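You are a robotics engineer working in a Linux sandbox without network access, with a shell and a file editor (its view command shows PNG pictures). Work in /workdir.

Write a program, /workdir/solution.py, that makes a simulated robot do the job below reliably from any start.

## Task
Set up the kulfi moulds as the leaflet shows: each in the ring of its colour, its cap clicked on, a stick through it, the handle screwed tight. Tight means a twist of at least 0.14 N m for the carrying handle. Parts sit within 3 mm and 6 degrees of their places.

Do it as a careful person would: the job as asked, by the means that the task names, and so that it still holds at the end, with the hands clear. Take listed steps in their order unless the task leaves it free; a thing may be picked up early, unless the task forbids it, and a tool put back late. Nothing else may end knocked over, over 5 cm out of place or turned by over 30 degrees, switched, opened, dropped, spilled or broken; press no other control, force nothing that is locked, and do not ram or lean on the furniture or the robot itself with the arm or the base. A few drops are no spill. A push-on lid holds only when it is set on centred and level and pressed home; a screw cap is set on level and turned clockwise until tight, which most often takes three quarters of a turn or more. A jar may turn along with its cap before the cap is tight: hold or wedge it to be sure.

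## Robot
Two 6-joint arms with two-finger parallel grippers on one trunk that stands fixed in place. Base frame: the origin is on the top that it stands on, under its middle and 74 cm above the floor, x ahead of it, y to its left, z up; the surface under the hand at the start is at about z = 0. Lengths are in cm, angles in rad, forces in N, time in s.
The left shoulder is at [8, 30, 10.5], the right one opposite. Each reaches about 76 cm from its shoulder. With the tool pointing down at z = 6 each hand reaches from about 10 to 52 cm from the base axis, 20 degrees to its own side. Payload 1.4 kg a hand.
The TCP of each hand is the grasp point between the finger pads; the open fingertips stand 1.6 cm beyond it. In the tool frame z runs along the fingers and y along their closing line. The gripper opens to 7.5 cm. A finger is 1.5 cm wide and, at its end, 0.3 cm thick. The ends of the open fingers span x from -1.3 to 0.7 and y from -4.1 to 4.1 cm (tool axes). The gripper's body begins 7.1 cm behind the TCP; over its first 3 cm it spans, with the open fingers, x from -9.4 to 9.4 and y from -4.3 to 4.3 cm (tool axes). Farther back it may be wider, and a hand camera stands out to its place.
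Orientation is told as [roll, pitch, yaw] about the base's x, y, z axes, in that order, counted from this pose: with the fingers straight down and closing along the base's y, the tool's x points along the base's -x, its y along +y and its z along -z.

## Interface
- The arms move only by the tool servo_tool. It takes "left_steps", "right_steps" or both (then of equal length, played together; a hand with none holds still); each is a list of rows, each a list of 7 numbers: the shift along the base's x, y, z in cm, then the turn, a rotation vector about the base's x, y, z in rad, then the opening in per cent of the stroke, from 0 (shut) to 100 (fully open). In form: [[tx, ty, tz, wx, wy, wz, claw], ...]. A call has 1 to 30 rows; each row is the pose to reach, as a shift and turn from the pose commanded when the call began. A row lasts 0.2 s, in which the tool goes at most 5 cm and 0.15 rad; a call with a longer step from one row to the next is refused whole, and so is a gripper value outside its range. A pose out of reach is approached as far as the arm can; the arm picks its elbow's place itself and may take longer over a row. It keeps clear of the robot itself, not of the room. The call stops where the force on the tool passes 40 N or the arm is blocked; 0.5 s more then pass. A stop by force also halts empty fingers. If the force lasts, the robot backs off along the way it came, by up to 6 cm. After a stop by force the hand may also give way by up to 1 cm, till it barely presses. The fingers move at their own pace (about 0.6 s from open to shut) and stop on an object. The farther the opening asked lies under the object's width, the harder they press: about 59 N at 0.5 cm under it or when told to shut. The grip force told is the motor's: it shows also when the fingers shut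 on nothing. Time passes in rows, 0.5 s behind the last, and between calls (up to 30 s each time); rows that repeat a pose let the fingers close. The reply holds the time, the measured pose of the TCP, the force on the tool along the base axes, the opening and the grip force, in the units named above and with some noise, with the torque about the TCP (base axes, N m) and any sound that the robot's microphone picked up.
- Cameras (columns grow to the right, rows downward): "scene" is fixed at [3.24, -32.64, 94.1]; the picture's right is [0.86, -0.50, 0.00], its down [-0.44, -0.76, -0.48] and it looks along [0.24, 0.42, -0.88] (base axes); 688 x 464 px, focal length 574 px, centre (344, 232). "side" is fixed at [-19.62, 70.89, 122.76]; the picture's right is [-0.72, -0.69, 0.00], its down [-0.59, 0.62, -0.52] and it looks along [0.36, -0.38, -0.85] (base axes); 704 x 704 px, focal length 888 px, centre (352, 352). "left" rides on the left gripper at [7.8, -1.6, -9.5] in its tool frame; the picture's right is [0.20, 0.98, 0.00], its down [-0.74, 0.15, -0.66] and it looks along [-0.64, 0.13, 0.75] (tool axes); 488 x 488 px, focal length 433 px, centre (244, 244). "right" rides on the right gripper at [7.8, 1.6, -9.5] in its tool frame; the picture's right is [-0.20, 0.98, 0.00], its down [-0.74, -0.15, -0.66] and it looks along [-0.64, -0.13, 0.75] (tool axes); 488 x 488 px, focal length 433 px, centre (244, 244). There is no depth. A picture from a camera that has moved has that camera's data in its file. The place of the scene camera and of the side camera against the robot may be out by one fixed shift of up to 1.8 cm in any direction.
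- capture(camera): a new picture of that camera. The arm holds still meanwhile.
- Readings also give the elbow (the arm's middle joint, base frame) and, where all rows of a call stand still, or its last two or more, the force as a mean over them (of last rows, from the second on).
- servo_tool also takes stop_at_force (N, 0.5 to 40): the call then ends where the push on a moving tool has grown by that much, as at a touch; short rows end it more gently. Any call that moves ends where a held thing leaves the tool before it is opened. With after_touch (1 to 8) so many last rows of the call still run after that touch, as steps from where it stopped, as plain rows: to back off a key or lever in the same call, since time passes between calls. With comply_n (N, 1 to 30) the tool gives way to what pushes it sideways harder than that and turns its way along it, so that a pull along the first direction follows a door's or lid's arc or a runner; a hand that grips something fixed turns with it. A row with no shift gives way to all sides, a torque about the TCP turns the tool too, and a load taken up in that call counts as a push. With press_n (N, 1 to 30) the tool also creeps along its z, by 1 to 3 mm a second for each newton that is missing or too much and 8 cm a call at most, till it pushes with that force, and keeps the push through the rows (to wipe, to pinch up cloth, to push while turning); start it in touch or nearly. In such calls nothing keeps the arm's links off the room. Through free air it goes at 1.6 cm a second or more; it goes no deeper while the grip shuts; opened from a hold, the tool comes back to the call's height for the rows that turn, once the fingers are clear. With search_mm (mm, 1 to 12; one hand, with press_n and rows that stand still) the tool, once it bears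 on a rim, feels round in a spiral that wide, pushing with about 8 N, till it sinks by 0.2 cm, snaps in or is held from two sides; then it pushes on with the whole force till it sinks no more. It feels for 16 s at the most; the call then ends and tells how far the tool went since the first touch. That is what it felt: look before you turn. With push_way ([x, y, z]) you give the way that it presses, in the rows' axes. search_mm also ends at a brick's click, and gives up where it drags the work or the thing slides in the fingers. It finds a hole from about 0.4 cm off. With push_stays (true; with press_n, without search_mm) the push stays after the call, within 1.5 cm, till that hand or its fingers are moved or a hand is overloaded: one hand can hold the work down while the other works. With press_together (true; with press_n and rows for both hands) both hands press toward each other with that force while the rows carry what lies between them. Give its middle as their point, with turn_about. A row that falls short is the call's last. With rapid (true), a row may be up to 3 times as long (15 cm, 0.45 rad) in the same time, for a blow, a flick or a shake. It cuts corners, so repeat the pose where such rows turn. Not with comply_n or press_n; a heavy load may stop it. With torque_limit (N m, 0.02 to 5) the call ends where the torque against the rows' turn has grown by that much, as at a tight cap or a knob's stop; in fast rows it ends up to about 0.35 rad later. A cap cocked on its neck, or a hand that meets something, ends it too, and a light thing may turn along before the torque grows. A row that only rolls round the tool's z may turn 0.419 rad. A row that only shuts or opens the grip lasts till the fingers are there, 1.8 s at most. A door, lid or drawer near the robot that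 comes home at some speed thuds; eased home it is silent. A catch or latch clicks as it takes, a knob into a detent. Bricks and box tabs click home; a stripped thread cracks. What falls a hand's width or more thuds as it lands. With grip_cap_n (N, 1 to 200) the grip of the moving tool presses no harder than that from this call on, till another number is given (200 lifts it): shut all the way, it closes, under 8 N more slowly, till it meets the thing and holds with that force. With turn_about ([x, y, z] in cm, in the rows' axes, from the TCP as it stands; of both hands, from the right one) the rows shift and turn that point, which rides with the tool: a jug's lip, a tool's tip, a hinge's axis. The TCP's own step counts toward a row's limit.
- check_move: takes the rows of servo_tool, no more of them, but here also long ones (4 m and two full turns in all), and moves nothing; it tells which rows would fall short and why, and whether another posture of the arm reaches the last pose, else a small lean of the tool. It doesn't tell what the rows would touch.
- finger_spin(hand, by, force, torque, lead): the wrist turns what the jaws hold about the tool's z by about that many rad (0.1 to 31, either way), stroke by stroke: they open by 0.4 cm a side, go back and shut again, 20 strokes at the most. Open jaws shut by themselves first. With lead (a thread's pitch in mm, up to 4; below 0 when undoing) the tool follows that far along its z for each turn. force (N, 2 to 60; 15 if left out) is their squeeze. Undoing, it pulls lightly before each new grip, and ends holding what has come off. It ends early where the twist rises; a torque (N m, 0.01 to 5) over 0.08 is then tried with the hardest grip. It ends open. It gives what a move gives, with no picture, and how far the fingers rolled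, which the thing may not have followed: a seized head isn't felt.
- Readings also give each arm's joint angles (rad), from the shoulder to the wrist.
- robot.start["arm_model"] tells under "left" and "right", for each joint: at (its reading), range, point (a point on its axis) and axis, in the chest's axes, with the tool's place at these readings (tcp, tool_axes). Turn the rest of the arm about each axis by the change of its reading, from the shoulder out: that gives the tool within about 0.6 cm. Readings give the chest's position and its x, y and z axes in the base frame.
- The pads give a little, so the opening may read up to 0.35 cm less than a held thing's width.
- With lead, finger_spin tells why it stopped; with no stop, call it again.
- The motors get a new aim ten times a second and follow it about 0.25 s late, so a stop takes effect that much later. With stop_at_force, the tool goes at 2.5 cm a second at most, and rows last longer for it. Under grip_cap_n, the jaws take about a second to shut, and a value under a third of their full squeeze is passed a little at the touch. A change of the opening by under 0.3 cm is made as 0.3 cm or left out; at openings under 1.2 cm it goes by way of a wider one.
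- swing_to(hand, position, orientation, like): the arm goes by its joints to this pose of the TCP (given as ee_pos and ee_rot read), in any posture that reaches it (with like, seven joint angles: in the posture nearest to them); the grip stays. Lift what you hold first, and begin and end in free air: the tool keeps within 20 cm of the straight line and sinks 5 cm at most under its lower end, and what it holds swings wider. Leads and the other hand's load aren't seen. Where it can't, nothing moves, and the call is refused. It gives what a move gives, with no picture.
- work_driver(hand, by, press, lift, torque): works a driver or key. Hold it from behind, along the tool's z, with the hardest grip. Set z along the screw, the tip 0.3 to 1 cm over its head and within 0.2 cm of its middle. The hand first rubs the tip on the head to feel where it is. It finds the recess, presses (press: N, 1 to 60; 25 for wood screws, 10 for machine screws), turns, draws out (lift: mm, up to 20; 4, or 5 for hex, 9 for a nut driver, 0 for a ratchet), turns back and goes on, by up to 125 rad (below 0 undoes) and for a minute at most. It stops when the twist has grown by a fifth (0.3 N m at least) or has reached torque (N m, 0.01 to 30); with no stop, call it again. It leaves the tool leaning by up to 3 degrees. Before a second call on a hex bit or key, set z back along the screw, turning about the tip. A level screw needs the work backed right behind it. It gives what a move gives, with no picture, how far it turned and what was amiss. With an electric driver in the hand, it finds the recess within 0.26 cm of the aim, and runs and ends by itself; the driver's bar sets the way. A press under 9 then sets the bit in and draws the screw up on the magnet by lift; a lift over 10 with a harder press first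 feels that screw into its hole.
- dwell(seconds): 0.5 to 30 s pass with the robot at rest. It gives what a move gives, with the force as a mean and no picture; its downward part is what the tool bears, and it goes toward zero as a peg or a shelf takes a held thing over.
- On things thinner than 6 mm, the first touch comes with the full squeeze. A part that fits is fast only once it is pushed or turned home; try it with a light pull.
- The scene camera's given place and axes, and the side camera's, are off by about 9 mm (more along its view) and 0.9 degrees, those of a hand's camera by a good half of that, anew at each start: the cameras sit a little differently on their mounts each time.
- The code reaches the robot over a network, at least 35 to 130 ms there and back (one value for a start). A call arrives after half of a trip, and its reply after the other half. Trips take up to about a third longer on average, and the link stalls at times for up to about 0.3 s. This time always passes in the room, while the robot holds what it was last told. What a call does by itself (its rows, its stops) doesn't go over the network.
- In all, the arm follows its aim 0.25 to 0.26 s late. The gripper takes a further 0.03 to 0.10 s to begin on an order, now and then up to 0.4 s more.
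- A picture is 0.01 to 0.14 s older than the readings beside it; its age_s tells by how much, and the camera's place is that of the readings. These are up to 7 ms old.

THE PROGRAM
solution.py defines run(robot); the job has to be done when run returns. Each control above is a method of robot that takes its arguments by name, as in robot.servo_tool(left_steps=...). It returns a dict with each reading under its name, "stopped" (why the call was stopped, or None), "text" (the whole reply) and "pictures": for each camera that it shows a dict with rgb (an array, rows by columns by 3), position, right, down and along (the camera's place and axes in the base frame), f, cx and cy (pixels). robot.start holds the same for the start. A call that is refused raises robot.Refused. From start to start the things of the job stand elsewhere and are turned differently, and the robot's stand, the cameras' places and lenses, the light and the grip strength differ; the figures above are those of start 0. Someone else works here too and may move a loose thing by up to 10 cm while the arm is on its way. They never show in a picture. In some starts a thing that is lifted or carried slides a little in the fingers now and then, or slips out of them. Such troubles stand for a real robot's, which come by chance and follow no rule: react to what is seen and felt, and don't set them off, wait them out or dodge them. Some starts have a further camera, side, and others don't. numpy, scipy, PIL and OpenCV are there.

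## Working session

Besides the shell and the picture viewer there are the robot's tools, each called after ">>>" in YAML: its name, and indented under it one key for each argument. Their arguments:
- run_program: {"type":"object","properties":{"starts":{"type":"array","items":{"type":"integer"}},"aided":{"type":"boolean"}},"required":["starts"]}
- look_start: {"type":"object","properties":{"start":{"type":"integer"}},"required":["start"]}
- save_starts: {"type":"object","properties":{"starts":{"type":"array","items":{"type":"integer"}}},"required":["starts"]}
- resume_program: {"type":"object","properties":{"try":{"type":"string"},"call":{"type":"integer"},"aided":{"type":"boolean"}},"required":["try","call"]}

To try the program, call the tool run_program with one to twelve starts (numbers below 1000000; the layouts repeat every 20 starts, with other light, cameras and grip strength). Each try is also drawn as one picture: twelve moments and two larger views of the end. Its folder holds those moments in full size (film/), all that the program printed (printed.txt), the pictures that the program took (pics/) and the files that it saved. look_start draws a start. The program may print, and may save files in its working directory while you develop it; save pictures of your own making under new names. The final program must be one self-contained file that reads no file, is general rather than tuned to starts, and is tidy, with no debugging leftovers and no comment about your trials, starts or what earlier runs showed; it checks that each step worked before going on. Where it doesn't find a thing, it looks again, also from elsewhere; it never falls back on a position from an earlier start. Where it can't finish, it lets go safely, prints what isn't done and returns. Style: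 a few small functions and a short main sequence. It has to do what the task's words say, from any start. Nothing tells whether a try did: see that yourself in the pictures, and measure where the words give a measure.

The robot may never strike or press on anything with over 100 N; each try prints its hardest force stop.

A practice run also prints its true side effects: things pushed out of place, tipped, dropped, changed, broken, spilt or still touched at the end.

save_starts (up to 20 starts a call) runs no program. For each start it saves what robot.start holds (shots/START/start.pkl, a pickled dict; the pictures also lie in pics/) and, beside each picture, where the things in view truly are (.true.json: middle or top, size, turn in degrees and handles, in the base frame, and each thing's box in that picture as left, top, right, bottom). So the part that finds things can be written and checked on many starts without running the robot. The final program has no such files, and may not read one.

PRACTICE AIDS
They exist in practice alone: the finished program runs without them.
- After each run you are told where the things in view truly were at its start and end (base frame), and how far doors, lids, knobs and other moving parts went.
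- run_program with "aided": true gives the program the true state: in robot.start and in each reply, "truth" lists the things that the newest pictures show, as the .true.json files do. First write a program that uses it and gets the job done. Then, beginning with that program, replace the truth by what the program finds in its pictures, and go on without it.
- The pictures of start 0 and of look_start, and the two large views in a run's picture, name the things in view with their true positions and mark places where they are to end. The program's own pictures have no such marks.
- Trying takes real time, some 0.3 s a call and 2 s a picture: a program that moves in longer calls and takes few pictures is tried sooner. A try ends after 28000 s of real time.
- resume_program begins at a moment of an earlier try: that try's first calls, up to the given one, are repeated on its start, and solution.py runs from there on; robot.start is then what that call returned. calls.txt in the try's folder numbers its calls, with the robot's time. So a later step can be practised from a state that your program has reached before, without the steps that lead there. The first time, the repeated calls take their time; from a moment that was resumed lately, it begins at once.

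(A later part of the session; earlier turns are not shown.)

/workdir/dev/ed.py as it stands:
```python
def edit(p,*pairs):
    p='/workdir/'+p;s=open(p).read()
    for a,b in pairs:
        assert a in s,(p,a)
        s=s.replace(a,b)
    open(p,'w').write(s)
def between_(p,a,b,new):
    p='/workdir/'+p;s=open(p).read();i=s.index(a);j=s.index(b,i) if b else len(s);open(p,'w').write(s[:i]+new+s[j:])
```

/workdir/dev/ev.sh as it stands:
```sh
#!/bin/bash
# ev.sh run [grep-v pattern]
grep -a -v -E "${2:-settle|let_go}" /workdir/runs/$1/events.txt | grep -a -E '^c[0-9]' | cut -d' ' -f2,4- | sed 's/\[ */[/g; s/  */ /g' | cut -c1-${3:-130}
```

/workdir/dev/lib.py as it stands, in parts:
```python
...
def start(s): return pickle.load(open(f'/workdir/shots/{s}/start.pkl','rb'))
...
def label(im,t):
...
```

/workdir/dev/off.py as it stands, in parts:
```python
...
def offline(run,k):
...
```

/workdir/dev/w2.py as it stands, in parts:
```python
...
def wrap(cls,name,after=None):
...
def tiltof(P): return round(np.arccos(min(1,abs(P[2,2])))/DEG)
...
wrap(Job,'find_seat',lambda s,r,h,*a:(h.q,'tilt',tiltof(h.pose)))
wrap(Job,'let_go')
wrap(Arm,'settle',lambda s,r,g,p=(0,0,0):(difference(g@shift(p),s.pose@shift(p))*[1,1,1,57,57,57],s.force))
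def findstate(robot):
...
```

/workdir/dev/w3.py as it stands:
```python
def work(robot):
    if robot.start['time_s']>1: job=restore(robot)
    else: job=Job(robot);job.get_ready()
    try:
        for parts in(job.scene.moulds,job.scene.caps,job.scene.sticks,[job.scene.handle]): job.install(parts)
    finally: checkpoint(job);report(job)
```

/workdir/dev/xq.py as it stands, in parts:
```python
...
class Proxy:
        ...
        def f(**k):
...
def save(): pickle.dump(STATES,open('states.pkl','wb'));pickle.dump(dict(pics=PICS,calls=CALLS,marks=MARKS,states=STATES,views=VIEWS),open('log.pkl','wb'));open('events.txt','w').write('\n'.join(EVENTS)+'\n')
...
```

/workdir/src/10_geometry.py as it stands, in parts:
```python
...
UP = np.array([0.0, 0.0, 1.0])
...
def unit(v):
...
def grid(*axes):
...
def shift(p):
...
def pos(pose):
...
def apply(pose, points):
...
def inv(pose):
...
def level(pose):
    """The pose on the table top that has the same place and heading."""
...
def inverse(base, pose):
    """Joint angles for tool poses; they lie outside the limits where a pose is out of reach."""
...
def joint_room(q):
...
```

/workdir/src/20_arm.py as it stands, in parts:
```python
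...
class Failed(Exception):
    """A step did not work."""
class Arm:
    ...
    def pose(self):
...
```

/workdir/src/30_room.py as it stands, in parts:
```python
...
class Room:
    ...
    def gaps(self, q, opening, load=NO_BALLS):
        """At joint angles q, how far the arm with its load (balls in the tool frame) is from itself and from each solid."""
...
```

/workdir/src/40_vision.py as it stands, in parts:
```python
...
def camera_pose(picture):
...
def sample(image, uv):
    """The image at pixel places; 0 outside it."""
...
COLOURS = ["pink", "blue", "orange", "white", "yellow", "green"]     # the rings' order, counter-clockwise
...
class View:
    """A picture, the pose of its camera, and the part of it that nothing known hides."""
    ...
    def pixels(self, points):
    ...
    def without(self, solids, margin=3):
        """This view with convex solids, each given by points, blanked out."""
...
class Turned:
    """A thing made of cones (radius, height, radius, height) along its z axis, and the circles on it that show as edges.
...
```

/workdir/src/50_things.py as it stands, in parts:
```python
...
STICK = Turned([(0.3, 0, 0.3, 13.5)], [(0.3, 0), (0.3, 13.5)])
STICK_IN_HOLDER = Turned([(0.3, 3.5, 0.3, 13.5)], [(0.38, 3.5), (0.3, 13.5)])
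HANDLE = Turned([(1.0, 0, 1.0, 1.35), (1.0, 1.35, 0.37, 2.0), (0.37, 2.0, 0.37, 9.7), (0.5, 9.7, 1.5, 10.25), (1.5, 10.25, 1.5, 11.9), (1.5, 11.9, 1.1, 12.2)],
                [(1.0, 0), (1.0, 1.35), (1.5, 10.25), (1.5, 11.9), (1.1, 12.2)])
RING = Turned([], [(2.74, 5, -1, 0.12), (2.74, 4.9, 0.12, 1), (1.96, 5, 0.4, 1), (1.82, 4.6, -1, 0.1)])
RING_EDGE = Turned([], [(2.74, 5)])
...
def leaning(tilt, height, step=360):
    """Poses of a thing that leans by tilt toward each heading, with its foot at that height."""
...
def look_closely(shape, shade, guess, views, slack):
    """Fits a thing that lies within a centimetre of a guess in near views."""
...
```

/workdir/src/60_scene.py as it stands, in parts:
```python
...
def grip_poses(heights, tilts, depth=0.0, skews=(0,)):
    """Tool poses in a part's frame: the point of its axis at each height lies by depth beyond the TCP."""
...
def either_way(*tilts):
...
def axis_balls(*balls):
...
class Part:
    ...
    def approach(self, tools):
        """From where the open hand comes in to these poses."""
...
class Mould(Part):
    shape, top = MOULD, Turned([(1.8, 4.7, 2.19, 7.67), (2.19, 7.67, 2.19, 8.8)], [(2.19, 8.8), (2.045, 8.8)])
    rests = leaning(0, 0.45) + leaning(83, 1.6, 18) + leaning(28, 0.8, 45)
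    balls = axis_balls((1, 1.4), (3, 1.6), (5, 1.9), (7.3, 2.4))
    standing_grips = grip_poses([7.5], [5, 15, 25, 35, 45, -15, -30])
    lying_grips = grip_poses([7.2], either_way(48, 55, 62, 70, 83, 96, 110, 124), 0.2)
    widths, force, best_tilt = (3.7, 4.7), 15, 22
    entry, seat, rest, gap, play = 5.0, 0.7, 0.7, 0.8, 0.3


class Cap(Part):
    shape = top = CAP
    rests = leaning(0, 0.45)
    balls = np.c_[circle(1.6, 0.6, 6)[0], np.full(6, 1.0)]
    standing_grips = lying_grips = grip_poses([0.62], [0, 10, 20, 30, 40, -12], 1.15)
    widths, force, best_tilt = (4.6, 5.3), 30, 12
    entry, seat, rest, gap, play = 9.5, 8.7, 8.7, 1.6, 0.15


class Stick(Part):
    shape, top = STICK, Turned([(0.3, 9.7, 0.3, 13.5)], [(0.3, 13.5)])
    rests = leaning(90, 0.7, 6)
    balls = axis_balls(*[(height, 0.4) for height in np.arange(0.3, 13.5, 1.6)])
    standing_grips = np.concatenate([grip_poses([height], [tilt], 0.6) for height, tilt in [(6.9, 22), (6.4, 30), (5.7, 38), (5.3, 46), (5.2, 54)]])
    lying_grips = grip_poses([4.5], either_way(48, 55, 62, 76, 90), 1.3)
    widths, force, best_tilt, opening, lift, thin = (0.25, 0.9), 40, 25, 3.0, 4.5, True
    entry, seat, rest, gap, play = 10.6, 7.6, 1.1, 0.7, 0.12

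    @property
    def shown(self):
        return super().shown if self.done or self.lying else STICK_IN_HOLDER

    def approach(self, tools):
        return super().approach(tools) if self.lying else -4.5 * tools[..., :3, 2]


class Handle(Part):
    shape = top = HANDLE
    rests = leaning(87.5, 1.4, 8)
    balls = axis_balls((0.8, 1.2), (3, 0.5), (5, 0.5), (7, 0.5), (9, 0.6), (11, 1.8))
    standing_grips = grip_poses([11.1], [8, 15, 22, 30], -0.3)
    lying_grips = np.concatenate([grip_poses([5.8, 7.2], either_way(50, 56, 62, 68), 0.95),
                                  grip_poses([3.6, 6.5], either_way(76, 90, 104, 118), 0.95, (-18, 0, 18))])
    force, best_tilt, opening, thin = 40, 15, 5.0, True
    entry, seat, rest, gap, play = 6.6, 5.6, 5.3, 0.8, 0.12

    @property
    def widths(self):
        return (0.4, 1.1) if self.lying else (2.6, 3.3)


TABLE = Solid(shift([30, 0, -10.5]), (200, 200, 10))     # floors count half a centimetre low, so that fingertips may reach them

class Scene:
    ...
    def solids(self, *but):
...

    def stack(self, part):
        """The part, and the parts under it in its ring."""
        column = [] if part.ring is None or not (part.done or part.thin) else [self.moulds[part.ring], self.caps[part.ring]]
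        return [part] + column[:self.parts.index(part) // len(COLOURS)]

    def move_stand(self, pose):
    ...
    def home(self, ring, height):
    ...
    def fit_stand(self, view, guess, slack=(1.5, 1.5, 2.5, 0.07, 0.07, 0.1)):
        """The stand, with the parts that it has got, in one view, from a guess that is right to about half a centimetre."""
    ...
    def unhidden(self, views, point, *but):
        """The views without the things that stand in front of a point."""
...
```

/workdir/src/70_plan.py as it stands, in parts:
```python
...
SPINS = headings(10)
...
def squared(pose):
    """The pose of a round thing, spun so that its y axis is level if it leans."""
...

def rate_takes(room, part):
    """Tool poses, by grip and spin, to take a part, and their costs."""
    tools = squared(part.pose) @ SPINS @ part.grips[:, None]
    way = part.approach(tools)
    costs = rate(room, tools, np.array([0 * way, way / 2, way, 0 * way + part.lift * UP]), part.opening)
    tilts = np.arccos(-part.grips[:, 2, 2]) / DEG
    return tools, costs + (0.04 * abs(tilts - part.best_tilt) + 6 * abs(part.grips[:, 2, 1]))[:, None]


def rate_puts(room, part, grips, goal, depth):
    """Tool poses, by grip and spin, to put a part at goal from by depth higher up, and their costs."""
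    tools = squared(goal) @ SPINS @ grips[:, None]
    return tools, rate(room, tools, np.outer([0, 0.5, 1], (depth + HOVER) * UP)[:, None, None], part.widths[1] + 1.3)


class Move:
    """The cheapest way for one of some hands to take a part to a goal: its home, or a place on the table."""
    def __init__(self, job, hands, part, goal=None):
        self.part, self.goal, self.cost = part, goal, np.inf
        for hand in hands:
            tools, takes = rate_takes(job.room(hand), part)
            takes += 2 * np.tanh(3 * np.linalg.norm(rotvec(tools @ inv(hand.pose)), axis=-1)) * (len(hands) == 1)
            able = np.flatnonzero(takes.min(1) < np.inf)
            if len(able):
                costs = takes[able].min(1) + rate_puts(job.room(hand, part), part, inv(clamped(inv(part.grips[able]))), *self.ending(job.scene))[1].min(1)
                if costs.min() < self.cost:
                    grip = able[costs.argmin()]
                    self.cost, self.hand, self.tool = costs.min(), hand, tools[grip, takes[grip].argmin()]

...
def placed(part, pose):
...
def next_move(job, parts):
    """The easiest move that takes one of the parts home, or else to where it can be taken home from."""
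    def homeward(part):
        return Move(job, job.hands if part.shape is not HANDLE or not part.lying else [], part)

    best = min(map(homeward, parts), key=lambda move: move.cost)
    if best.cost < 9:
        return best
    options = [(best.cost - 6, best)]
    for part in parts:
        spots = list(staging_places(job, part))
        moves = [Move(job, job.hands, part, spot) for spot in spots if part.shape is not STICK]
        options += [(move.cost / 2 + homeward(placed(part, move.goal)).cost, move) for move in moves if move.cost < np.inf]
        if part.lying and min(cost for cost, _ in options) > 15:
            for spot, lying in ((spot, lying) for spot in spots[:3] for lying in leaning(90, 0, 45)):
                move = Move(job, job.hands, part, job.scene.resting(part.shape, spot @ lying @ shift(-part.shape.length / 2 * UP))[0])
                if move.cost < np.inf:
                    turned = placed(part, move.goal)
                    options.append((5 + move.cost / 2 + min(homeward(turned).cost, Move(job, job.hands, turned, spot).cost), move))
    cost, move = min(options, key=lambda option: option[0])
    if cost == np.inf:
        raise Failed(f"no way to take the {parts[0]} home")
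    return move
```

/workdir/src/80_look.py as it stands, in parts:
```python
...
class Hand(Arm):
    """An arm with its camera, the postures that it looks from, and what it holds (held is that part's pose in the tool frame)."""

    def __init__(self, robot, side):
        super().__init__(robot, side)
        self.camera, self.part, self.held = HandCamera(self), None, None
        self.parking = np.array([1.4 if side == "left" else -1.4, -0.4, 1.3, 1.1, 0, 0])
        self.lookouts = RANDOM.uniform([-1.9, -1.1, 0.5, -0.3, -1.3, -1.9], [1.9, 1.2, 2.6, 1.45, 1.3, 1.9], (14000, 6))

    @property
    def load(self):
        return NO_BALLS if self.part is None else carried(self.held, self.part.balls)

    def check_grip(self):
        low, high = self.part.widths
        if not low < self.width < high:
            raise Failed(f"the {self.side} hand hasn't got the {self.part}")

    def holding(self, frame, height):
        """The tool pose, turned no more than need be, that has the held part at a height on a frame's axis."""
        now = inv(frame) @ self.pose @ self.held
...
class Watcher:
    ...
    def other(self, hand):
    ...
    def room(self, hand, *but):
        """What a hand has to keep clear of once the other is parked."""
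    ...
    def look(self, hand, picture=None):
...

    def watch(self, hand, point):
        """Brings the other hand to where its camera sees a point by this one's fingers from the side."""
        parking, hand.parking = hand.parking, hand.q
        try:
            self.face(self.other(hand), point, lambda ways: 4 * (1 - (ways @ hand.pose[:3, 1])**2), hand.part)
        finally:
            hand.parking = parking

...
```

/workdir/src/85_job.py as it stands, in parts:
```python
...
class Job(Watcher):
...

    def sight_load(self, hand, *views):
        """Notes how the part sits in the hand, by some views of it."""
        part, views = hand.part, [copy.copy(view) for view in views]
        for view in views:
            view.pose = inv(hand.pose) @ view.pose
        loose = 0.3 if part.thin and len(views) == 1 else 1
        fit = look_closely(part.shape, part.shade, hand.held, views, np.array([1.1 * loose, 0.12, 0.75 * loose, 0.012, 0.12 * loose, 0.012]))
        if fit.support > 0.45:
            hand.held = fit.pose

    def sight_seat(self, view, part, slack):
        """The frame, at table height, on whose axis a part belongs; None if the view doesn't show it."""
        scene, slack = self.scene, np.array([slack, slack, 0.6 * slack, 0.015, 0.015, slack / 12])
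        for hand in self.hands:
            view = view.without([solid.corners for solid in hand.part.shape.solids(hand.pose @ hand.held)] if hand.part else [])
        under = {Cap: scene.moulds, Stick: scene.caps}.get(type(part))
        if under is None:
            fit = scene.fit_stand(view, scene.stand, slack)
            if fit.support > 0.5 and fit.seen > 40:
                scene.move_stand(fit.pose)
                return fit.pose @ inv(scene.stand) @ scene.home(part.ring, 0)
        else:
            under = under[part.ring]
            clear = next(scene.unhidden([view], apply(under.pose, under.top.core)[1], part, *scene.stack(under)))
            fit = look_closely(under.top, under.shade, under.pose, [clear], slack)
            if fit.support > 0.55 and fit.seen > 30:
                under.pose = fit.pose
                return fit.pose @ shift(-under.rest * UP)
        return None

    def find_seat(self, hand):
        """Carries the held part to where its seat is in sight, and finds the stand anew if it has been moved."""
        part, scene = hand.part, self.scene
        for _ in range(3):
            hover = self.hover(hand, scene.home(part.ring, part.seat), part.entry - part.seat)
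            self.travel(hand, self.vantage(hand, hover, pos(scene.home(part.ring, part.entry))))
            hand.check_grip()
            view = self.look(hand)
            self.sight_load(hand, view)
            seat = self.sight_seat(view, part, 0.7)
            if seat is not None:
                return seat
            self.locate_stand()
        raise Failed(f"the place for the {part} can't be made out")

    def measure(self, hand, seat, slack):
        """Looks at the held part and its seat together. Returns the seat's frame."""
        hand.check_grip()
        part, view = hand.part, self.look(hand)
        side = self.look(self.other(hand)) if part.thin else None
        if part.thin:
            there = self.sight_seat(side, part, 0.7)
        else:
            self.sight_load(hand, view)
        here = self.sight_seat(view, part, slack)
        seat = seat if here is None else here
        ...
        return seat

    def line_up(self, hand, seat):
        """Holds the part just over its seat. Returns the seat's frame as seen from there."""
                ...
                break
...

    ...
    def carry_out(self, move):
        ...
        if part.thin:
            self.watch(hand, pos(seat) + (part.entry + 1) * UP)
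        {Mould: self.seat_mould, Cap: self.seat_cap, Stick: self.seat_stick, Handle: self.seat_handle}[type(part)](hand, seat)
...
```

```bash
cd /workdir && python3 - <<'E'
exec(open('dev/ed.py').read())
between_('src/50_things.py','HANDLE = Turned','RING = Turned','''HANDLE = Turned([(0.98, 0, 0.98, 1.27), (0.98, 1.27, 0.41, 1.84), (0.41, 1.84, 0.41, 9.8), (0.5, 9.8, 1.57, 10.1), (1.57, 10.1, 1.57, 11.8), (1.57, 11.8, 1.12, 12.1)],
                [(0.98, 0), (0.98, 1.27), (1.57, 10.1), (1.57, 11.8, -1, 0), (1.12, 12.1, -1, 0)])
''')
between_('src/60_scene.py','class Handle(Part)','TABLE = Solid','''class Handle(Part):
    shape = top = HANDLE
    rests = leaning(87, 1.4, 8)
    balls = axis_balls((0.8, 1.2), (3, 0.5), (5, 0.5), (7, 0.5), (9, 0.6), (11, 1.8))
    standing_grips = lying_grips = grip_poses([10.95], [52, 58, 64, 70], 0.7)
    turning_grips = grip_poses([7.5], either_way(76, 90, 104), 0.95, (-18, 0, 18))
    widths, force, best_tilt, opening, thin = (0.45, 3.4), 50, 58, 5.5, True
    entry, seat, rest, gap, play = 6.6, 5.6, 5.3, 0.7, 0.1


''')
edit('src/60_scene.py',('''    @property
    def grips(self):
        return self.lying_grips if self.lying else self.standing_grips
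''','''    def grips(self, goal):
        """The grips that serve to take it to a goal on the table, or home if there is none."""
        if self.lying and goal is not None and goal[2, 2] < 0.6:
            return self.turning_grips
        return self.lying_grips if self.lying else self.standing_grips
'''),
('''    widths, force, best_tilt = (3.7, 4.7), 15, 22''','''    turning_grips = grip_poses([7.2], either_way(70, 83, 96, 110), 0.2)
    widths, force, best_tilt = (3.7, 4.7), 15, 22'''),
('''    widths, force, best_tilt, opening, lift, thin = (0.25''','''    turning_grips = grip_poses([6.7], either_way(76, 90), 1.3)
    widths, force, best_tilt, opening, lift, thin = (0.25'''),
('standing_grips = lying_grips = grip_poses([0.62]','standing_grips = lying_grips = turning_grips = grip_poses([0.62]'))
edit('src/70_plan.py',('def rate_takes(room, part):','def rate_takes(room, part, grips):'),
('SPINS @ part.grips[:, None]','SPINS @ grips[:, None]'),('np.arccos(-part.grips[:, 2, 2])','np.arccos(-grips[:, 2, 2])'),('6 * abs(part.grips[:, 2, 1])','6 * abs(grips[:, 2, 1])'),
('''        self.part, self.goal, self.cost = part, goal, np.inf
''','''        self.part, self.goal, self.cost, grips = part, goal, np.inf, part.grips(goal)
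'''),('rate_takes(job.room(hand), part)','rate_takes(job.room(hand), part, grips)'),('inv(part.grips[able])','inv(grips[able])'),
('Move(job, job.hands if part.shape is not HANDLE or not part.lying else [], part)','Move(job, job.hands, part)'),
('if part.shape is not STICK]','if not part.thin]'),
('min(homeward(turned).cost, Move(job, job.hands, turned, spot).cost)','min(homeward(turned).cost, np.inf if part.thin else Move(job, job.hands, turned, spot).cost)'))
edit('src/80_look.py',('''    def watch(self, hand, point):
        """Brings the other hand to where its camera sees a point by this one's fingers from the side."""''','''    def watch(self, hand, point, *across):
        """Brings the other hand to where its camera sees a point by this one's fingers, square to some directions."""'''),
('lambda ways: 4 * (1 - (ways @ hand.pose[:3, 1])**2)','lambda ways: 4 * ((ways @ np.transpose(across))**2).sum(1)'))
between_('src/85_job.py','    def sight_load','    def find_seat','''    def sight_load(self, hand, *views):
        """Notes how the part sits in the hand, by some views of it. Tells whether they show it."""
        part, views = hand.part, [copy.copy(view) for view in views]
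        for view in views:
            view.pose = inv(hand.pose) @ view.pose
        slack = np.array([0.8, 0.12, 0.5, 0.012, 0.12, 0.012])
        if part.thin:
            slack = slack * ([0.3, 1, 0.3, 1, 0.3, 1] if len(views) == 1 else [1.4, 6 if part.shape is HANDLE else 1, 1.5, 1, 1, 1])
        fit = look_closely(part.shape, part.shade, hand.held, views, slack)
        if fit.support > 0.45:
            hand.held = fit.pose
        return fit.support > 0.45

    def sight_seat(self, view, part, slack, note=True):
        """The frame, at table height, on whose axis a part belongs; None if the view doesn't show it."""
        scene, slack = self.scene, np.array([slack, slack, 0.6 * slack, 0.015, 0.015, slack / 12])
        for hand in self.hands:
            view = view.without([solid.corners for solid in hand.part.shape.solids(hand.pose @ hand.held)] if hand.part else [])
        under = {Cap: scene.moulds, Stick: scene.caps}.get(type(part))
        if under is None:
            fit = scene.fit_stand(view, scene.stand, slack)
            if fit.support > 0.5 and fit.seen > 40:
                if note:
                    scene.move_stand(fit.pose)
                return fit.pose @ inv(scene.stand) @ scene.home(part.ring, 0)
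        else:
            under = under[part.ring]
            clear = next(scene.unhidden([view], apply(under.pose, under.top.core)[1], part, *scene.stack(under)))
            fit = look_closely(under.top, under.shade, under.pose, [clear], slack)
            if fit.support > 0.55 and fit.seen > 30:
                if note:
                    under.pose = fit.pose
                return fit.pose @ shift(-under.rest * UP)
        return None

''')
between_('src/85_job.py','    def measure','    def line_up','''    def side_view(self, hand, seat):
        """The other hand's view of the held part, set right by the seat in it."""
        part, view = hand.part, self.look(self.other(hand))
        there = self.sight_seat(view, part, 0.7, False)
        if there is None:
            raise Failed(f"the place for the {part} is out of sight")
        view.pose = shift(pos((seat - there) @ shift(part.entry * UP))) @ view.pose
        return next(self.scene.unhidden([view], pos(hand.pose @ hand.held) + UP, *self.scene.stack(part)))

    def measure(self, hand, seat, slack):
        """Looks at the held part and its seat together. Returns the seat's frame."""
        hand.check_grip()
        part = hand.part
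        if part is self.scene.handle:
            first = self.side_view(hand, seat)
            self.watch(hand, pos(seat) + part.entry * UP, unit(pos(first.pose - seat) * [1, 1, 0]))
            self.sight_load(hand, first, self.side_view(hand, seat))
            return seat
        view = self.look(hand)
        if not part.thin:
            self.sight_load(hand, view)
        here = self.sight_seat(view, part, slack)
        seat = seat if here is None else here
        if part.thin:
            self.sight_load(hand, view, self.side_view(hand, seat))
        return seat

''')
edit('src/85_job.py',('self.watch(hand, pos(seat) + (part.entry + 1) * UP)','self.watch(hand, pos(seat) + (part.entry + 0.5) * UP, np.cross(UP, hand.pose[:3, 1]), 0.7 * UP)'))
edit('dev/w2.py',("wrap(Job,'let_go')","wrap(Job,'let_go')\nwrap(Job,'face',lambda s,r,h,p,*a:(r,h.q,pos(h.pose@h.camera.mount)-p))"))
E
./mk.sh dev/w2.py dev/w3.py && cat > dev/h5.py <<'E'
exec(open('/workdir/dev/off.py').read())
import time
job=offline('020_start28',8);sc=job.scene;H=sc.handle
t=time.time();m=next_move(job,[H]);print(m.hand.side,m.cost,m.goal is not None and (pos(m.goal),m.goal[:3,2]),time.time()-t)
if m.goal is not None:
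    m=next_move(job,[placed(H,m.goal)]);print(m.hand.side,m.cost,m.goal,tiltof(m.tool))
sc.fixtures=[];H.pose=None
for xy in[(38,19),(30,20),(30,10),(34,0),(38,0),(30,-15),(42,10)]:
    sc.move_stand(shift([*xy,0])@level(sc.stand)@shift(-pos(sc.stand)@level(sc.stand)[:3,:3]))
    for h in job.hands:
        tools,c=rate_puts(job.room(h,H),H,H.standing_grips,sc.home(None,H.seat),1)
        print(xy,h.side,(c<np.inf).sum(1)*10,c.min(1))
E
python3 dev/h5.py
```

```text
Traceback (most recent call last):
  File "/workdir/dev/h5.py", line 4, in <module>
    t=time.time();m=next_move(job,[H]);print(m.hand.side,m.cost,m.goal is not None and (pos(m.goal),m.goal[:3,2]),time.time()-t)
                    ~~~~~~~~~^^^^^^^^^
  File "/workdir/src/70_plan.py", line 93, in next_move
    best = min(map(homeward, parts), key=lambda move: move.cost)
  File "/workdir/src/70_plan.py", line 91, in homeward
    return Move(job, job.hands, part)
  File "/workdir/src/70_plan.py", line 52, in __init__
    self.part, self.goal, self.cost, grips = part, goal, np.inf, part.grips(goal)
                                                                 ~~~~~~~~~~^^^^^^
  File "/workdir/src/60_scene.py", line 46, in grips
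    if self.lying and goal is not None and goal[2, 2] < 0.6:
       ^^^^^^^^^^
  File "/workdir/src/60_scene.py", line 38, in lying
    return self.pose[2, 2] < 0.6
           ~~~~~~~~~^^^^^^
TypeError: 'NoneType' object is not subscriptable
```

```bash
cd /workdir && sed -i "s/H=sc.handle$/H=sc.handle;H.pose=sc.resting(HANDLE,standing([49.6,42.2,1],unit(np.array([-.42,-.91,.04]))))[0]/" dev/h5.py && python3 dev/h5.py
```

```text
left 8.174827207735204 (array([36.28, 34.94,  1.85]), array([-0.71,  0.71,  0.06])) 0.5360107421875
left 1.2549260666505242 None 29.0
(38, 19) left [140 140 130 130] [0.01 0.01 0.01 0.01]
(38, 19) right [ 60  80 100 110] [0.02 0.   0.   0.  ]
(30, 20) left [130 130 120 110] [0. 0. 0. 0.]
(30, 20) right [ 90 100 120 120] [0.01 0.01 0.01 0.01]
(30, 10) left [130 130 130 130] [0.01 0.01 0.01 0.01]
(30, 10) right [130 130 130 140] [0. 0. 0. 0.]
(34, 0) left [140 140 140 140] [0.01 0.01 0.01 0.01]
(34, 0) right [140 140 140 140] [0.   0.   0.   0.01]
(38, 0) left [130 130 140 140] [0. 0. 0. 0.]
(38, 0) right [130 130 140 140] [0. 0. 0. 0.]
(30, -15) left [110 130 130 130] [0. 0. 0. 0.]
(30, -15) right [130 130 130 130] [0. 0. 0. 0.]
(42, 10) left [130 140 140 140] [0.   0.01 0.01 0.01]
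(42, 10) right [100 110 120 130] [0. 0. 0. 0.]
```

>>> resume_program:
  try: "020_start28"
  call: 679

```text
start 28: the program ran to its end; ended at 1104 s after 27 calls; force stops 0; side effects: none; picture: runs/021_start28/film.png
truly, at the start (base frame, cm): kulfi stand middle [33.0, 21.0, 3.3], turned -90.0 degrees; yellow kulfi mould middle [25.5, 37.2, 5.3], turned -31.0 degrees; bamboo stick middle [40.7, 1.5, 7.7], turned 90.0 degrees; green kulfi mould middle [20.0, 56.4, 5.3], turned 5.0 degrees; bamboo stick middle [40.7, -3.5, 7.7], turned 90.0 degrees; pink kulfi mould middle [36.9, 37.2, 5.3], turned 118.0 degrees; bamboo stick middle [40.7, -8.5, 7.7], turned 90.0 degrees; blue kulfi mould middle [42.5, 50.2, 5.3], turned -7.0 degrees; bamboo stick middle [44.7, 1.5, 7.7], turned 90.0 degrees; orange kulfi mould middle [16.3, 33.1, 4.4], turned 165.0 degrees; bamboo stick middle [44.7, -3.5, 7.7], turned 90.0 degrees; white kulfi mould middle [29.4, 53.8, 5.3], turned -81.0 degrees; bamboo stick middle [44.7, -8.5, 7.7], turned 90.0 degrees; yellow mould cap middle [3.9, -9.8, 1.0], turned 38.0 degrees; green mould cap middle [33.1, -13.5, 1.9], turned 130.0 degrees; pink mould cap middle [17.4, -2.7, 1.8], turned 100.0 degrees
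truly, at the end (base frame, cm): kulfi stand middle [38.1, 19.1, 3.3], turned -91.0 degrees; yellow kulfi mould middle [38.1, 12.2, 5.1], turned -92.0 degrees; bamboo stick middle [44.2, 15.7, 7.8], turned 92.0 degrees; green kulfi mould middle [44.2, 15.5, 5.1], turned -54.0 degrees; bamboo stick middle [38.3, 26.1, 7.9], turned 91.0 degrees; pink kulfi mould middle [44.3, 22.5, 5.1], turned 99.0 degrees; bamboo stick middle [38.2, 12.1, 7.8], turned 90.0 degrees; blue kulfi mould middle [38.2, 26.1, 5.1], turned -45.0 degrees; bamboo stick middle [44.2, 22.4, 7.9], turned 150.0 degrees; orange kulfi mould middle [32.2, 22.7, 5.1], turned 155.0 degrees; bamboo stick middle [32.3, 22.7, 7.9], turned 92.0 degrees; white kulfi mould middle [32.0, 15.8, 5.1], turned -162.0 degrees; bamboo stick middle [32.1, 15.7, 7.9], turned 91.0 degrees; yellow mould cap middle [38.1, 12.2, 9.7], turned -63.0 degrees; green mould cap middle [44.2, 15.5, 9.7], turned -141.0 degrees; pink mould cap middle [44.3, 22.5, 9.7], turned -77.0 degrees
Trying again: no way to take the handle home
Trying again: no way to take the handle home
Trying again: no way to take the handle home
Trying again: no way to take the handle home
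Trying again: no way to take the handle home
Trying again: no way to take the handle home
Trying again: no way to take the handle home
Trying again: no way to take the handle home
10 pics 27 calls 1103 s; not done: ['handle']
Traceback (most recent call last):
  File "solution.py", line 1730, in run
    try: work(robot)
         ~~~~^^^^^^^
  File "solution.py", line 1809, in work
    for parts in(job.scene.moulds,job.scene.caps,job.scene.sticks,[job.scene.handle]): job.install(parts)
                                                                                       ~~~~~~~~~~~^^^^^^^
  File "solution.py", line 1670, in install
    raise Failed(f"not every {type(parts[0]).__name__.lower()} could be put in its place")
<run_path>.Failed: not every handle could be put in its place
```

```bash
cd /workdir && dev/ev.sh 021_start28 | head -8; cat > dev/h6.py <<'E'
exec(open('/workdir/dev/off.py').read())
import time
job=offline('021_start28',2);sc=job.scene;H=sc.handle
print(H.pose,H.middle)
print([pos(f.pose) for f in sc.fixtures])
for h in job.hands[:1]:
    room=job.room(h);grips=H.turning_grips
    tools=squared(H.pose)@SPINS@grips[:,None];way=H.approach(tools)
    q=h.inverse(shift(np.array([0*way,way/2,way,0*way+H.lift*UP]))@tools)
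    spare=joint_room(q).min(0);sl=abs(tools[...,2,1])
    for i,j in zip(*np.nonzero((spare>.05)&(sl<.42))):
        g=room.gaps(q[:,i,j],H.opening).min(0)
        print(i,j,q[0,i,j],g.min().round(2),g.argmin(),pos(room.solids[g.argmin()-1].pose))
E
python3 dev/h6.py
```

```text
p7 search handle 8 0.49 
p9 search handle 10 0.54 
p9 FAILED no way to take the handle home
p9 FAILED no way to take the handle home
p9 FAILED no way to take the handle home
p9 FAILED no way to take the handle home
p9 FAILED no way to take the handle home
p9 FAILED no way to take the handle home
[[ 0.83 -0.39 -0.41 49.5 ]
 [-0.36  0.2  -0.91 42.3 ]
 [ 0.44  0.9   0.03  0.93]
 [ 0.    0.    0.    1.  ]] [47.03 36.78  1.1 ]
[array([58.42, 21.01, 12.77]), array([61.49, 21.05,  1.  ]), array([43.01, -3.32,  2.2 ])]
0 17 [-0.06  0.67  1.42  1.18  0.23  1.61] -1.02 20 [44.32 22.86  9.  ]
0 18 [-0.04  0.52  1.64  0.94  0.17  1.63] -1.81 38 [38.09 26.13  9.15]
0 19 [-0.01  0.39  1.84  0.7   0.1   1.64] -2.13 22 [38.3  26.06  6.35]
0 20 [0.03 0.28 2.03 0.46 0.02 1.65] -2.34 22 [38.3  26.06  6.35]
1 17 [-0.05  0.62  1.5   1.15  0.23  1.93] -1.42 38 [38.09 26.13  9.15]
1 18 [-0.03  0.47  1.71  0.91  0.17  1.95] -1.58 38 [38.09 26.13  9.15]
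1 19 [0.   0.35 1.91 0.67 0.09 1.97] -1.86 38 [38.09 26.13  9.15]
1 20 [0.04 0.25 2.1  0.43 0.01 1.97] -1.47 22 [38.3  26.06  6.35]
3 18 [ 0.06  0.6   1.46  1.14 -0.06  1.72] -0.55 38 [38.09 26.13  9.15]
3 19 [ 0.1   0.46  1.69  0.9  -0.15  1.74] -0.91 38 [38.09 26.13  9.15]
3 20 [ 0.14  0.34  1.89  0.67 -0.24  1.76] -0.95 38 [38.09 26.13  9.15]
6 19 [ 0.19  0.58  1.48  1.14 -0.36  1.87] -0.33 6 [32.07 45.09 -0.01]
6 20 [ 0.24  0.46  1.69  0.92 -0.47  1.91] -0.7 6 [32.07 45.09 -0.01]
6 21 [ 0.29  0.36  1.88  0.7  -0.58  1.94] -0.7 6 [32.07 45.09 -0.01]
9 0 [ 0.17  0.54  1.55  0.98  0.15 -1.3 ] -1.35 36 [44.12 22.5   9.44]
9 1 [ 0.21  0.41  1.76  0.74  0.04 -1.28] -0.89 36 [44.12 22.5   9.44]
9 2 [ 0.26  0.32  1.95  0.5  -0.08 -1.28] -0.6 6 [32.07 45.09 -0.01]
9 35 [ 0.13  0.69  1.3   1.23  0.24 -1.34] -0.8 36 [44.12 22.5   9.44]
10 0 [ 0.15  0.59  1.47  1.01  0.15 -1.  ] -1.75 36 [44.12 22.5   9.44]
10 1 [ 0.2   0.45  1.69  0.77  0.05 -0.98] -0.88 36 [44.12 22.5   9.44]
10 2 [ 0.25  0.35  1.89  0.54 -0.07 -0.98] -1.43 38 [38.09 26.13  9.15]
11 0 [ 0.13  0.63  1.4   1.04  0.15 -0.71] -1.33 38 [38.09 26.13  9.15]
11 1 [ 0.17  0.49  1.63  0.8   0.05 -0.69] -1.81 38 [38.09 26.13  9.15]
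11 2 [ 0.22  0.37  1.84  0.56 -0.06 -0.69] -2.35 38 [38.09 26.13  9.15]
11 3 [ 0.27  0.29  2.02  0.33 -0.18 -0.7 ] -2.4 23 [38.28 26.07  8.83]
12 0 [ 0.25  0.68  1.33  1.19 -0.06 -1.23] 0.09 6 [32.07 45.09 -0.01]
12 1 [ 0.3   0.56  1.55  0.95 -0.17 -1.19] -0.38 6 [32.07 45.09 -0.01]
12 2 [ 0.35  0.46  1.75  0.73 -0.3  -1.17] -0.75 6 [32.07 45.09 -0.01]
13 0 [ 0.24  0.74  1.24  1.23 -0.06 -0.93] -1.13 13 [58.42 21.01 12.77]
13 1 [ 0.28  0.6   1.48  0.99 -0.17 -0.9 ] -0.43 6 [32.07 45.09 -0.01]
13 2 [ 0.33  0.49  1.68  0.76 -0.29 -0.88] -0.72 6 [32.07 45.09 -0.01]
14 0 [ 0.22  0.78  1.17  1.26 -0.06 -0.64] -2.26 13 [58.42 21.01 12.77]
14 1 [ 0.26  0.63  1.42  1.01 -0.17 -0.61] -0.64 13 [58.42 21.01 12.77]
14 2 [ 0.3   0.52  1.63  0.78 -0.29 -0.59] -0.79 6 [32.07 45.09 -0.01]
15 1 [ 0.37  0.75  1.31  1.21 -0.35 -1.09] -0.21 6 [32.07 45.09 -0.01]
15 2 [ 0.41  0.65  1.5   1.   -0.48 -1.04] -0.69 6 [32.07 45.09 -0.01]
15 3 [ 0.45  0.59  1.67  0.79 -0.61 -1.01] -0.67 6 [32.07 45.09 -0.01]
16 1 [ 0.35  0.79  1.22  1.24 -0.35 -0.79] -0.79 13 [58.42 21.01 12.77]
16 2 [ 0.39  0.69  1.43  1.03 -0.48 -0.75] -0.73 6 [32.07 45.09 -0.01]
17 1 [ 0.32  0.83  1.15  1.27 -0.35 -0.5 ] -2.26 13 [58.42 21.01 12.77]
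17 2 [ 0.37  0.71  1.38  1.05 -0.47 -0.46] -0.81 13 [58.42 21.01 12.77]
```

```bash
cd /workdir && ls shots runs | head -80 | tr '\n' ' '; cat dev/lib.py | head -40
```

```text
runs: 002_start0 003_start0 004_start0 004_start2 004_start3 005_start0 005_start2 006_start0 007_start0 008_start0 009_start0 010_start0 011_start0 012_start0 013_start0 014_start0 014_start1 014_start12 014_start14 014_start3 014_start5 014_start7 014_start9 015_start21 015_start22 015_start24 015_start26 015_start28 015_start31 015_start33 015_start35 015_start36 015_start37 015_start38 015_start39 016_start0 016_start28 017_start28 018_start28 019_start28 020_start28 021_start28  shots: 0 1 11 12 13 14 15 16 17 18 19 2 3 4 5 6 7 8 9 import glob,pickle,sys,time,json
sys.path.insert(0,'/workdir/dev')
for f in sorted(glob.glob('/workdir/src/[1-8]*.py')): exec(compile(open(f).read(),f,'exec'),globals())
from PIL import Image
from mont import mont
np.set_printoptions(precision=2,suppress=True,linewidth=170)
STARTS=(0,1,3,5,7,9,12,14)
def log(r): return pickle.load(open(f'/workdir/runs/{r}/log.pkl','rb'))
def calls(r): return pickle.load(open(f'/workdir/runs/{r}/calls.pkl','rb'))
def start(s): return pickle.load(open(f'/workdir/shots/{s}/start.pkl','rb'))
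def readpose(rd,side):
    p=shift(rd[side+'_ee_pos']);p[:3,:3]=Rotation.from_euler('xyz',rd[side+'_ee_rot']).as_matrix();return p@turn(1,np.pi)
def draw(v,items,k=2,crop=None,mask=False,size=None):
    im=v.rgb.copy()
    if mask: im[v.free<.5]=im[v.free<.5]//2+np.array([0,0,60],np.uint8)
    im=cv2.resize(im,None,fx=k,fy=k,interpolation=cv2.INTER_CUBIC);U=[]
    for it in items:
        shape,pose=it[:2];col=it[2] if len(it)>2 else (255,0,0)
        u=(v.pixels(apply(pose,shape.outline(pos(inv(pose)@v.pose))[0]))+.5)*k-.5;U.append(u)
        for p in u:
            if abs(p).max()<5000: cv2.circle(im,tuple(np.round(p).astype(int).tolist()),1 if k>1.5 else 0,col,-1)
    im=Image.fromarray(im)
    if crop is not None:
        u=U[0];c=(u.max(0)+u.min(0))/2;r=np.ptp(u,axis=0).max()/2*crop;im=im.crop((c[0]-r,c[1]-r,c[0]+r,c[1]+r))
    if size: im=im.resize((size,size),Image.LANCZOS)
    return im
def label(im,t):
    from PIL import ImageDraw
    ImageDraw.Draw(im).text((3,3),t,fill=(255,255,0));return im
def alltruth(s):
    T={}
    for l in log(f'014_start{s}'):
        for t in l['truth'] or []: T[t['name']+(str(t['centre']) if 'stick' in t['name'] else '')]=t
    return T
def calviews(s):
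    C=pickle.load(open('/workdir/dev/cal.pkl','rb'))[s];L=log(f'014_start{s}');V=[]
    for i,P in sorted(C['views'].items()):
        side=L[i]['cam']
        if side in C['cams']: v=handview(L[i],s)
        else: v=View(L[i]['pic'],P);v.grey=table_grey(v)
```

```bash
cd /workdir && cat > dev/top.py <<'E'
exec(open('/workdir/dev/lib.py').read())
ims=[]
for s in [0,1,2,3,4,5,6,7,8,9,11,12,13,14,15,16,17,18,19]:
    st=start(s);name='side' if 'side' in st['pictures'] else 'scene'
    out=[]
    for name in('scene','side'):
        if name not in st['pictures']: continue
        p=st['pictures'][name];v=View(p,camera_pose(p))
        g=grid(np.arange(62,0,-.3),np.arange(75,-45,-.3),[1]);out.append(sample(v.rgb,v.pixels(g)).reshape(207,400,3))
    im=out[0]
    if len(out)>1: im=np.where((out[0].astype(int).sum(2,keepdims=True)<out[1].astype(int).sum(2,keepdims=True)*.55)|(np.arange(400)[None,:,None]<150),out[1],out[0])
    ims.append(label(Image.fromarray(im),f'{s}'))
o=Image.new('RGB',(1600,207*5))
for i,im in enumerate(ims): o.paste(im,(i%4*400,i//4*207))
o.save('/workdir/v/m.png')
E
python3 dev/top.py
```

```text
(no output)
```

View /workdir/v/m.png

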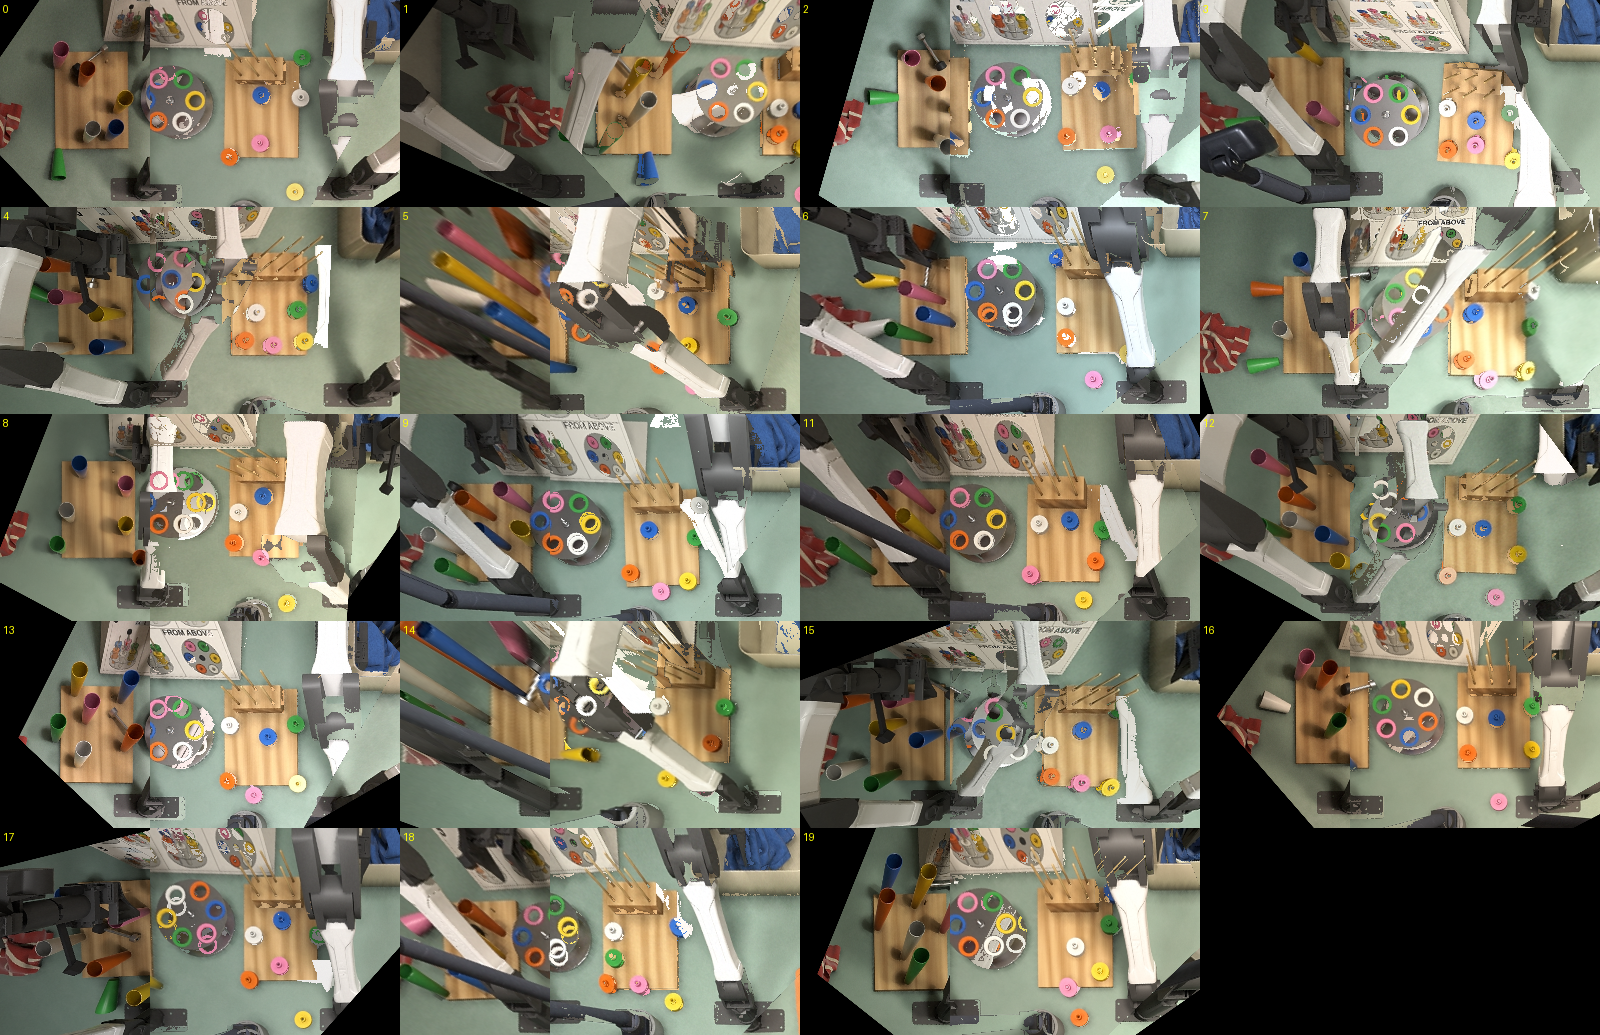

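```bash
cd /workdir && python3 - <<'E'
exec(open('dev/ed.py').read())
edit('src/60_scene.py',('''    turning_grips = grip_poses([7.5], either_way(76, 90, 104), 0.95, (-18, 0, 18))
    widths, force, best_tilt, opening, thin = (0.45''','''    turning_grips = np.concatenate([grip_poses([height], either_way(76, 90, 104), depth, (-18, 0, 18)) for height, depth in [(5, 1.1), (7.5, 1.1), (10.95, 1)]])
    widths, force, best_tilt, opening, thin = (0.45'''),
('''    def stack(self, part):''','''    def stacks(self):
        """The solids that the rings will come to hold."""
        return [solid for ring in range(len(COLOURS)) for kind in (Mould, Cap, Stick) for solid in kind.top.solids(self.home(ring, kind.rest))]

    def stack(self, part):'''))
edit('src/70_plan.py',('''            tools, takes = rate_takes(job.room(hand), part, grips)
''','''            room = job.room(hand)
            room.solids += job.scene.stacks() if part.shape is HANDLE and goal is None else []
            tools, takes = rate_takes(room, part, grips)
'''))
E
./mk.sh dev/w2.py dev/w3.py; cat > dev/h6.py <<'E'
exec(open('/workdir/dev/off.py').read())
import time
job=offline('021_start28',2);sc=job.scene;H=sc.handle
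t=time.time();m=next_move(job,[H]);print(m.hand.side,m.cost,m.goal is not None and (pos(m.goal),m.goal[:3,2]),time.time()-t,pos(inv(H.pose)@m.tool),tiltof(m.tool))
if m.goal is not None:
    m=next_move(job,[placed(H,m.goal)]);print(m.hand.side,m.cost,m.goal,tiltof(m.tool))
E
python3 dev/h6.py
```

```text
left 7.813338880248116 (array([36.28, 34.94,  1.85]), array([-0.71,  0.71,  0.06])) 1.017493724822998 [0.48 0.99 7.7 ] 2.0
left 1.2549260666505242 None 29.0
```

>>> resume_program:
  try: "020_start28"
  call: 679

```text
start 28: the program ran to its end; ended at 1212 s after 89 calls; force stops 0; side effects: kulfi handle is still touched; picture: runs/022_start28/film.png
truly, at the start (base frame, cm): kulfi stand middle [33.0, 21.0, 3.3], turned -90.0 degrees; yellow kulfi mould middle [25.5, 37.2, 5.3], turned -31.0 degrees; bamboo stick middle [40.7, 1.5, 7.7], turned 90.0 degrees; green kulfi mould middle [20.0, 56.4, 5.3], turned 5.0 degrees; bamboo stick middle [40.7, -3.5, 7.7], turned 90.0 degrees; pink kulfi mould middle [36.9, 37.2, 5.3], turned 118.0 degrees; bamboo stick middle [40.7, -8.5, 7.7], turned 90.0 degrees; blue kulfi mould middle [42.5, 50.2, 5.3], turned -7.0 degrees; bamboo stick middle [44.7, 1.5, 7.7], turned 90.0 degrees; orange kulfi mould middle [16.3, 33.1, 4.4], turned 165.0 degrees; bamboo stick middle [44.7, -3.5, 7.7], turned 90.0 degrees; white kulfi mould middle [29.4, 53.8, 5.3], turned -81.0 degrees; bamboo stick middle [44.7, -8.5, 7.7], turned 90.0 degrees; yellow mould cap middle [3.9, -9.8, 1.0], turned 38.0 degrees; green mould cap middle [33.1, -13.5, 1.9], turned 130.0 degrees; pink mould cap middle [17.4, -2.7, 1.8], turned 100.0 degrees
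truly, at the end (base frame, cm): kulfi stand middle [38.1, 19.1, 3.3], turned -91.0 degrees; yellow kulfi mould middle [38.0, 12.2, 5.1], turned -92.0 degrees; bamboo stick middle [44.1, 15.6, 7.8], turned 91.0 degrees; green kulfi mould middle [44.1, 15.5, 5.1], turned -54.0 degrees; bamboo stick middle [38.3, 26.0, 7.9], turned 91.0 degrees; pink kulfi mould middle [44.3, 22.4, 5.1], turned 98.0 degrees; bamboo stick middle [38.1, 12.1, 7.8], turned 89.0 degrees; blue kulfi mould middle [38.2, 26.1, 5.1], turned -46.0 degrees; bamboo stick middle [44.2, 22.4, 7.9], turned 150.0 degrees; orange kulfi mould middle [32.2, 22.8, 5.1], turned 154.0 degrees; bamboo stick middle [32.3, 22.7, 7.9], turned 92.0 degrees; white kulfi mould middle [32.0, 15.8, 5.1], turned -162.0 degrees; bamboo stick middle [32.0, 15.7, 7.9], turned 91.0 degrees; yellow mould cap middle [38.0, 12.2, 9.7], turned -63.0 degrees; green mould cap middle [44.1, 15.5, 9.7], turned -141.0 degrees; pink mould cap middle [44.3, 22.4, 9.7], turned -78.0 degrees
22 pics 89 calls 1212 s; not done: ['handle']
Traceback (most recent call last):
  File "solution.py", line 1736, in run
    try: work(robot)
         ~~~~^^^^^^^
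  File "solution.py", line 1815, in work
    for parts in(job.scene.moulds,job.scene.caps,job.scene.sticks,[job.scene.handle]): job.install(parts)
                                                                                       ~~~~~~~~~~~^^^^^^^
  File "solution.py", line 1672, in install
    self.carry_out(next_move(self, left))
    ~~~~~~~~~~~~~~^^^^^^^^^^^^^^^^^^^^^^^
  File "solution.py", line 1640, in carry_out
    {Mould: self.seat_mould, Cap: self.seat_cap, Stick: self.seat_stick, Handle: self.seat_handle}[type(part)](hand, seat)
    ~~~~~~~~~~~~~~~~~~~~~~~~~~~~~~~~~~~~~~~~~~~~~~~~~~~~~~~~~~~~~~~~~~~~~~~~~~~~~~~~~~~~~~~~~~~~~~~~~~~~~~~~~~^^^^^^^^^^^^
  File "solution.py", line 1629, in seat_handle
    raise SystemError
SystemError
```

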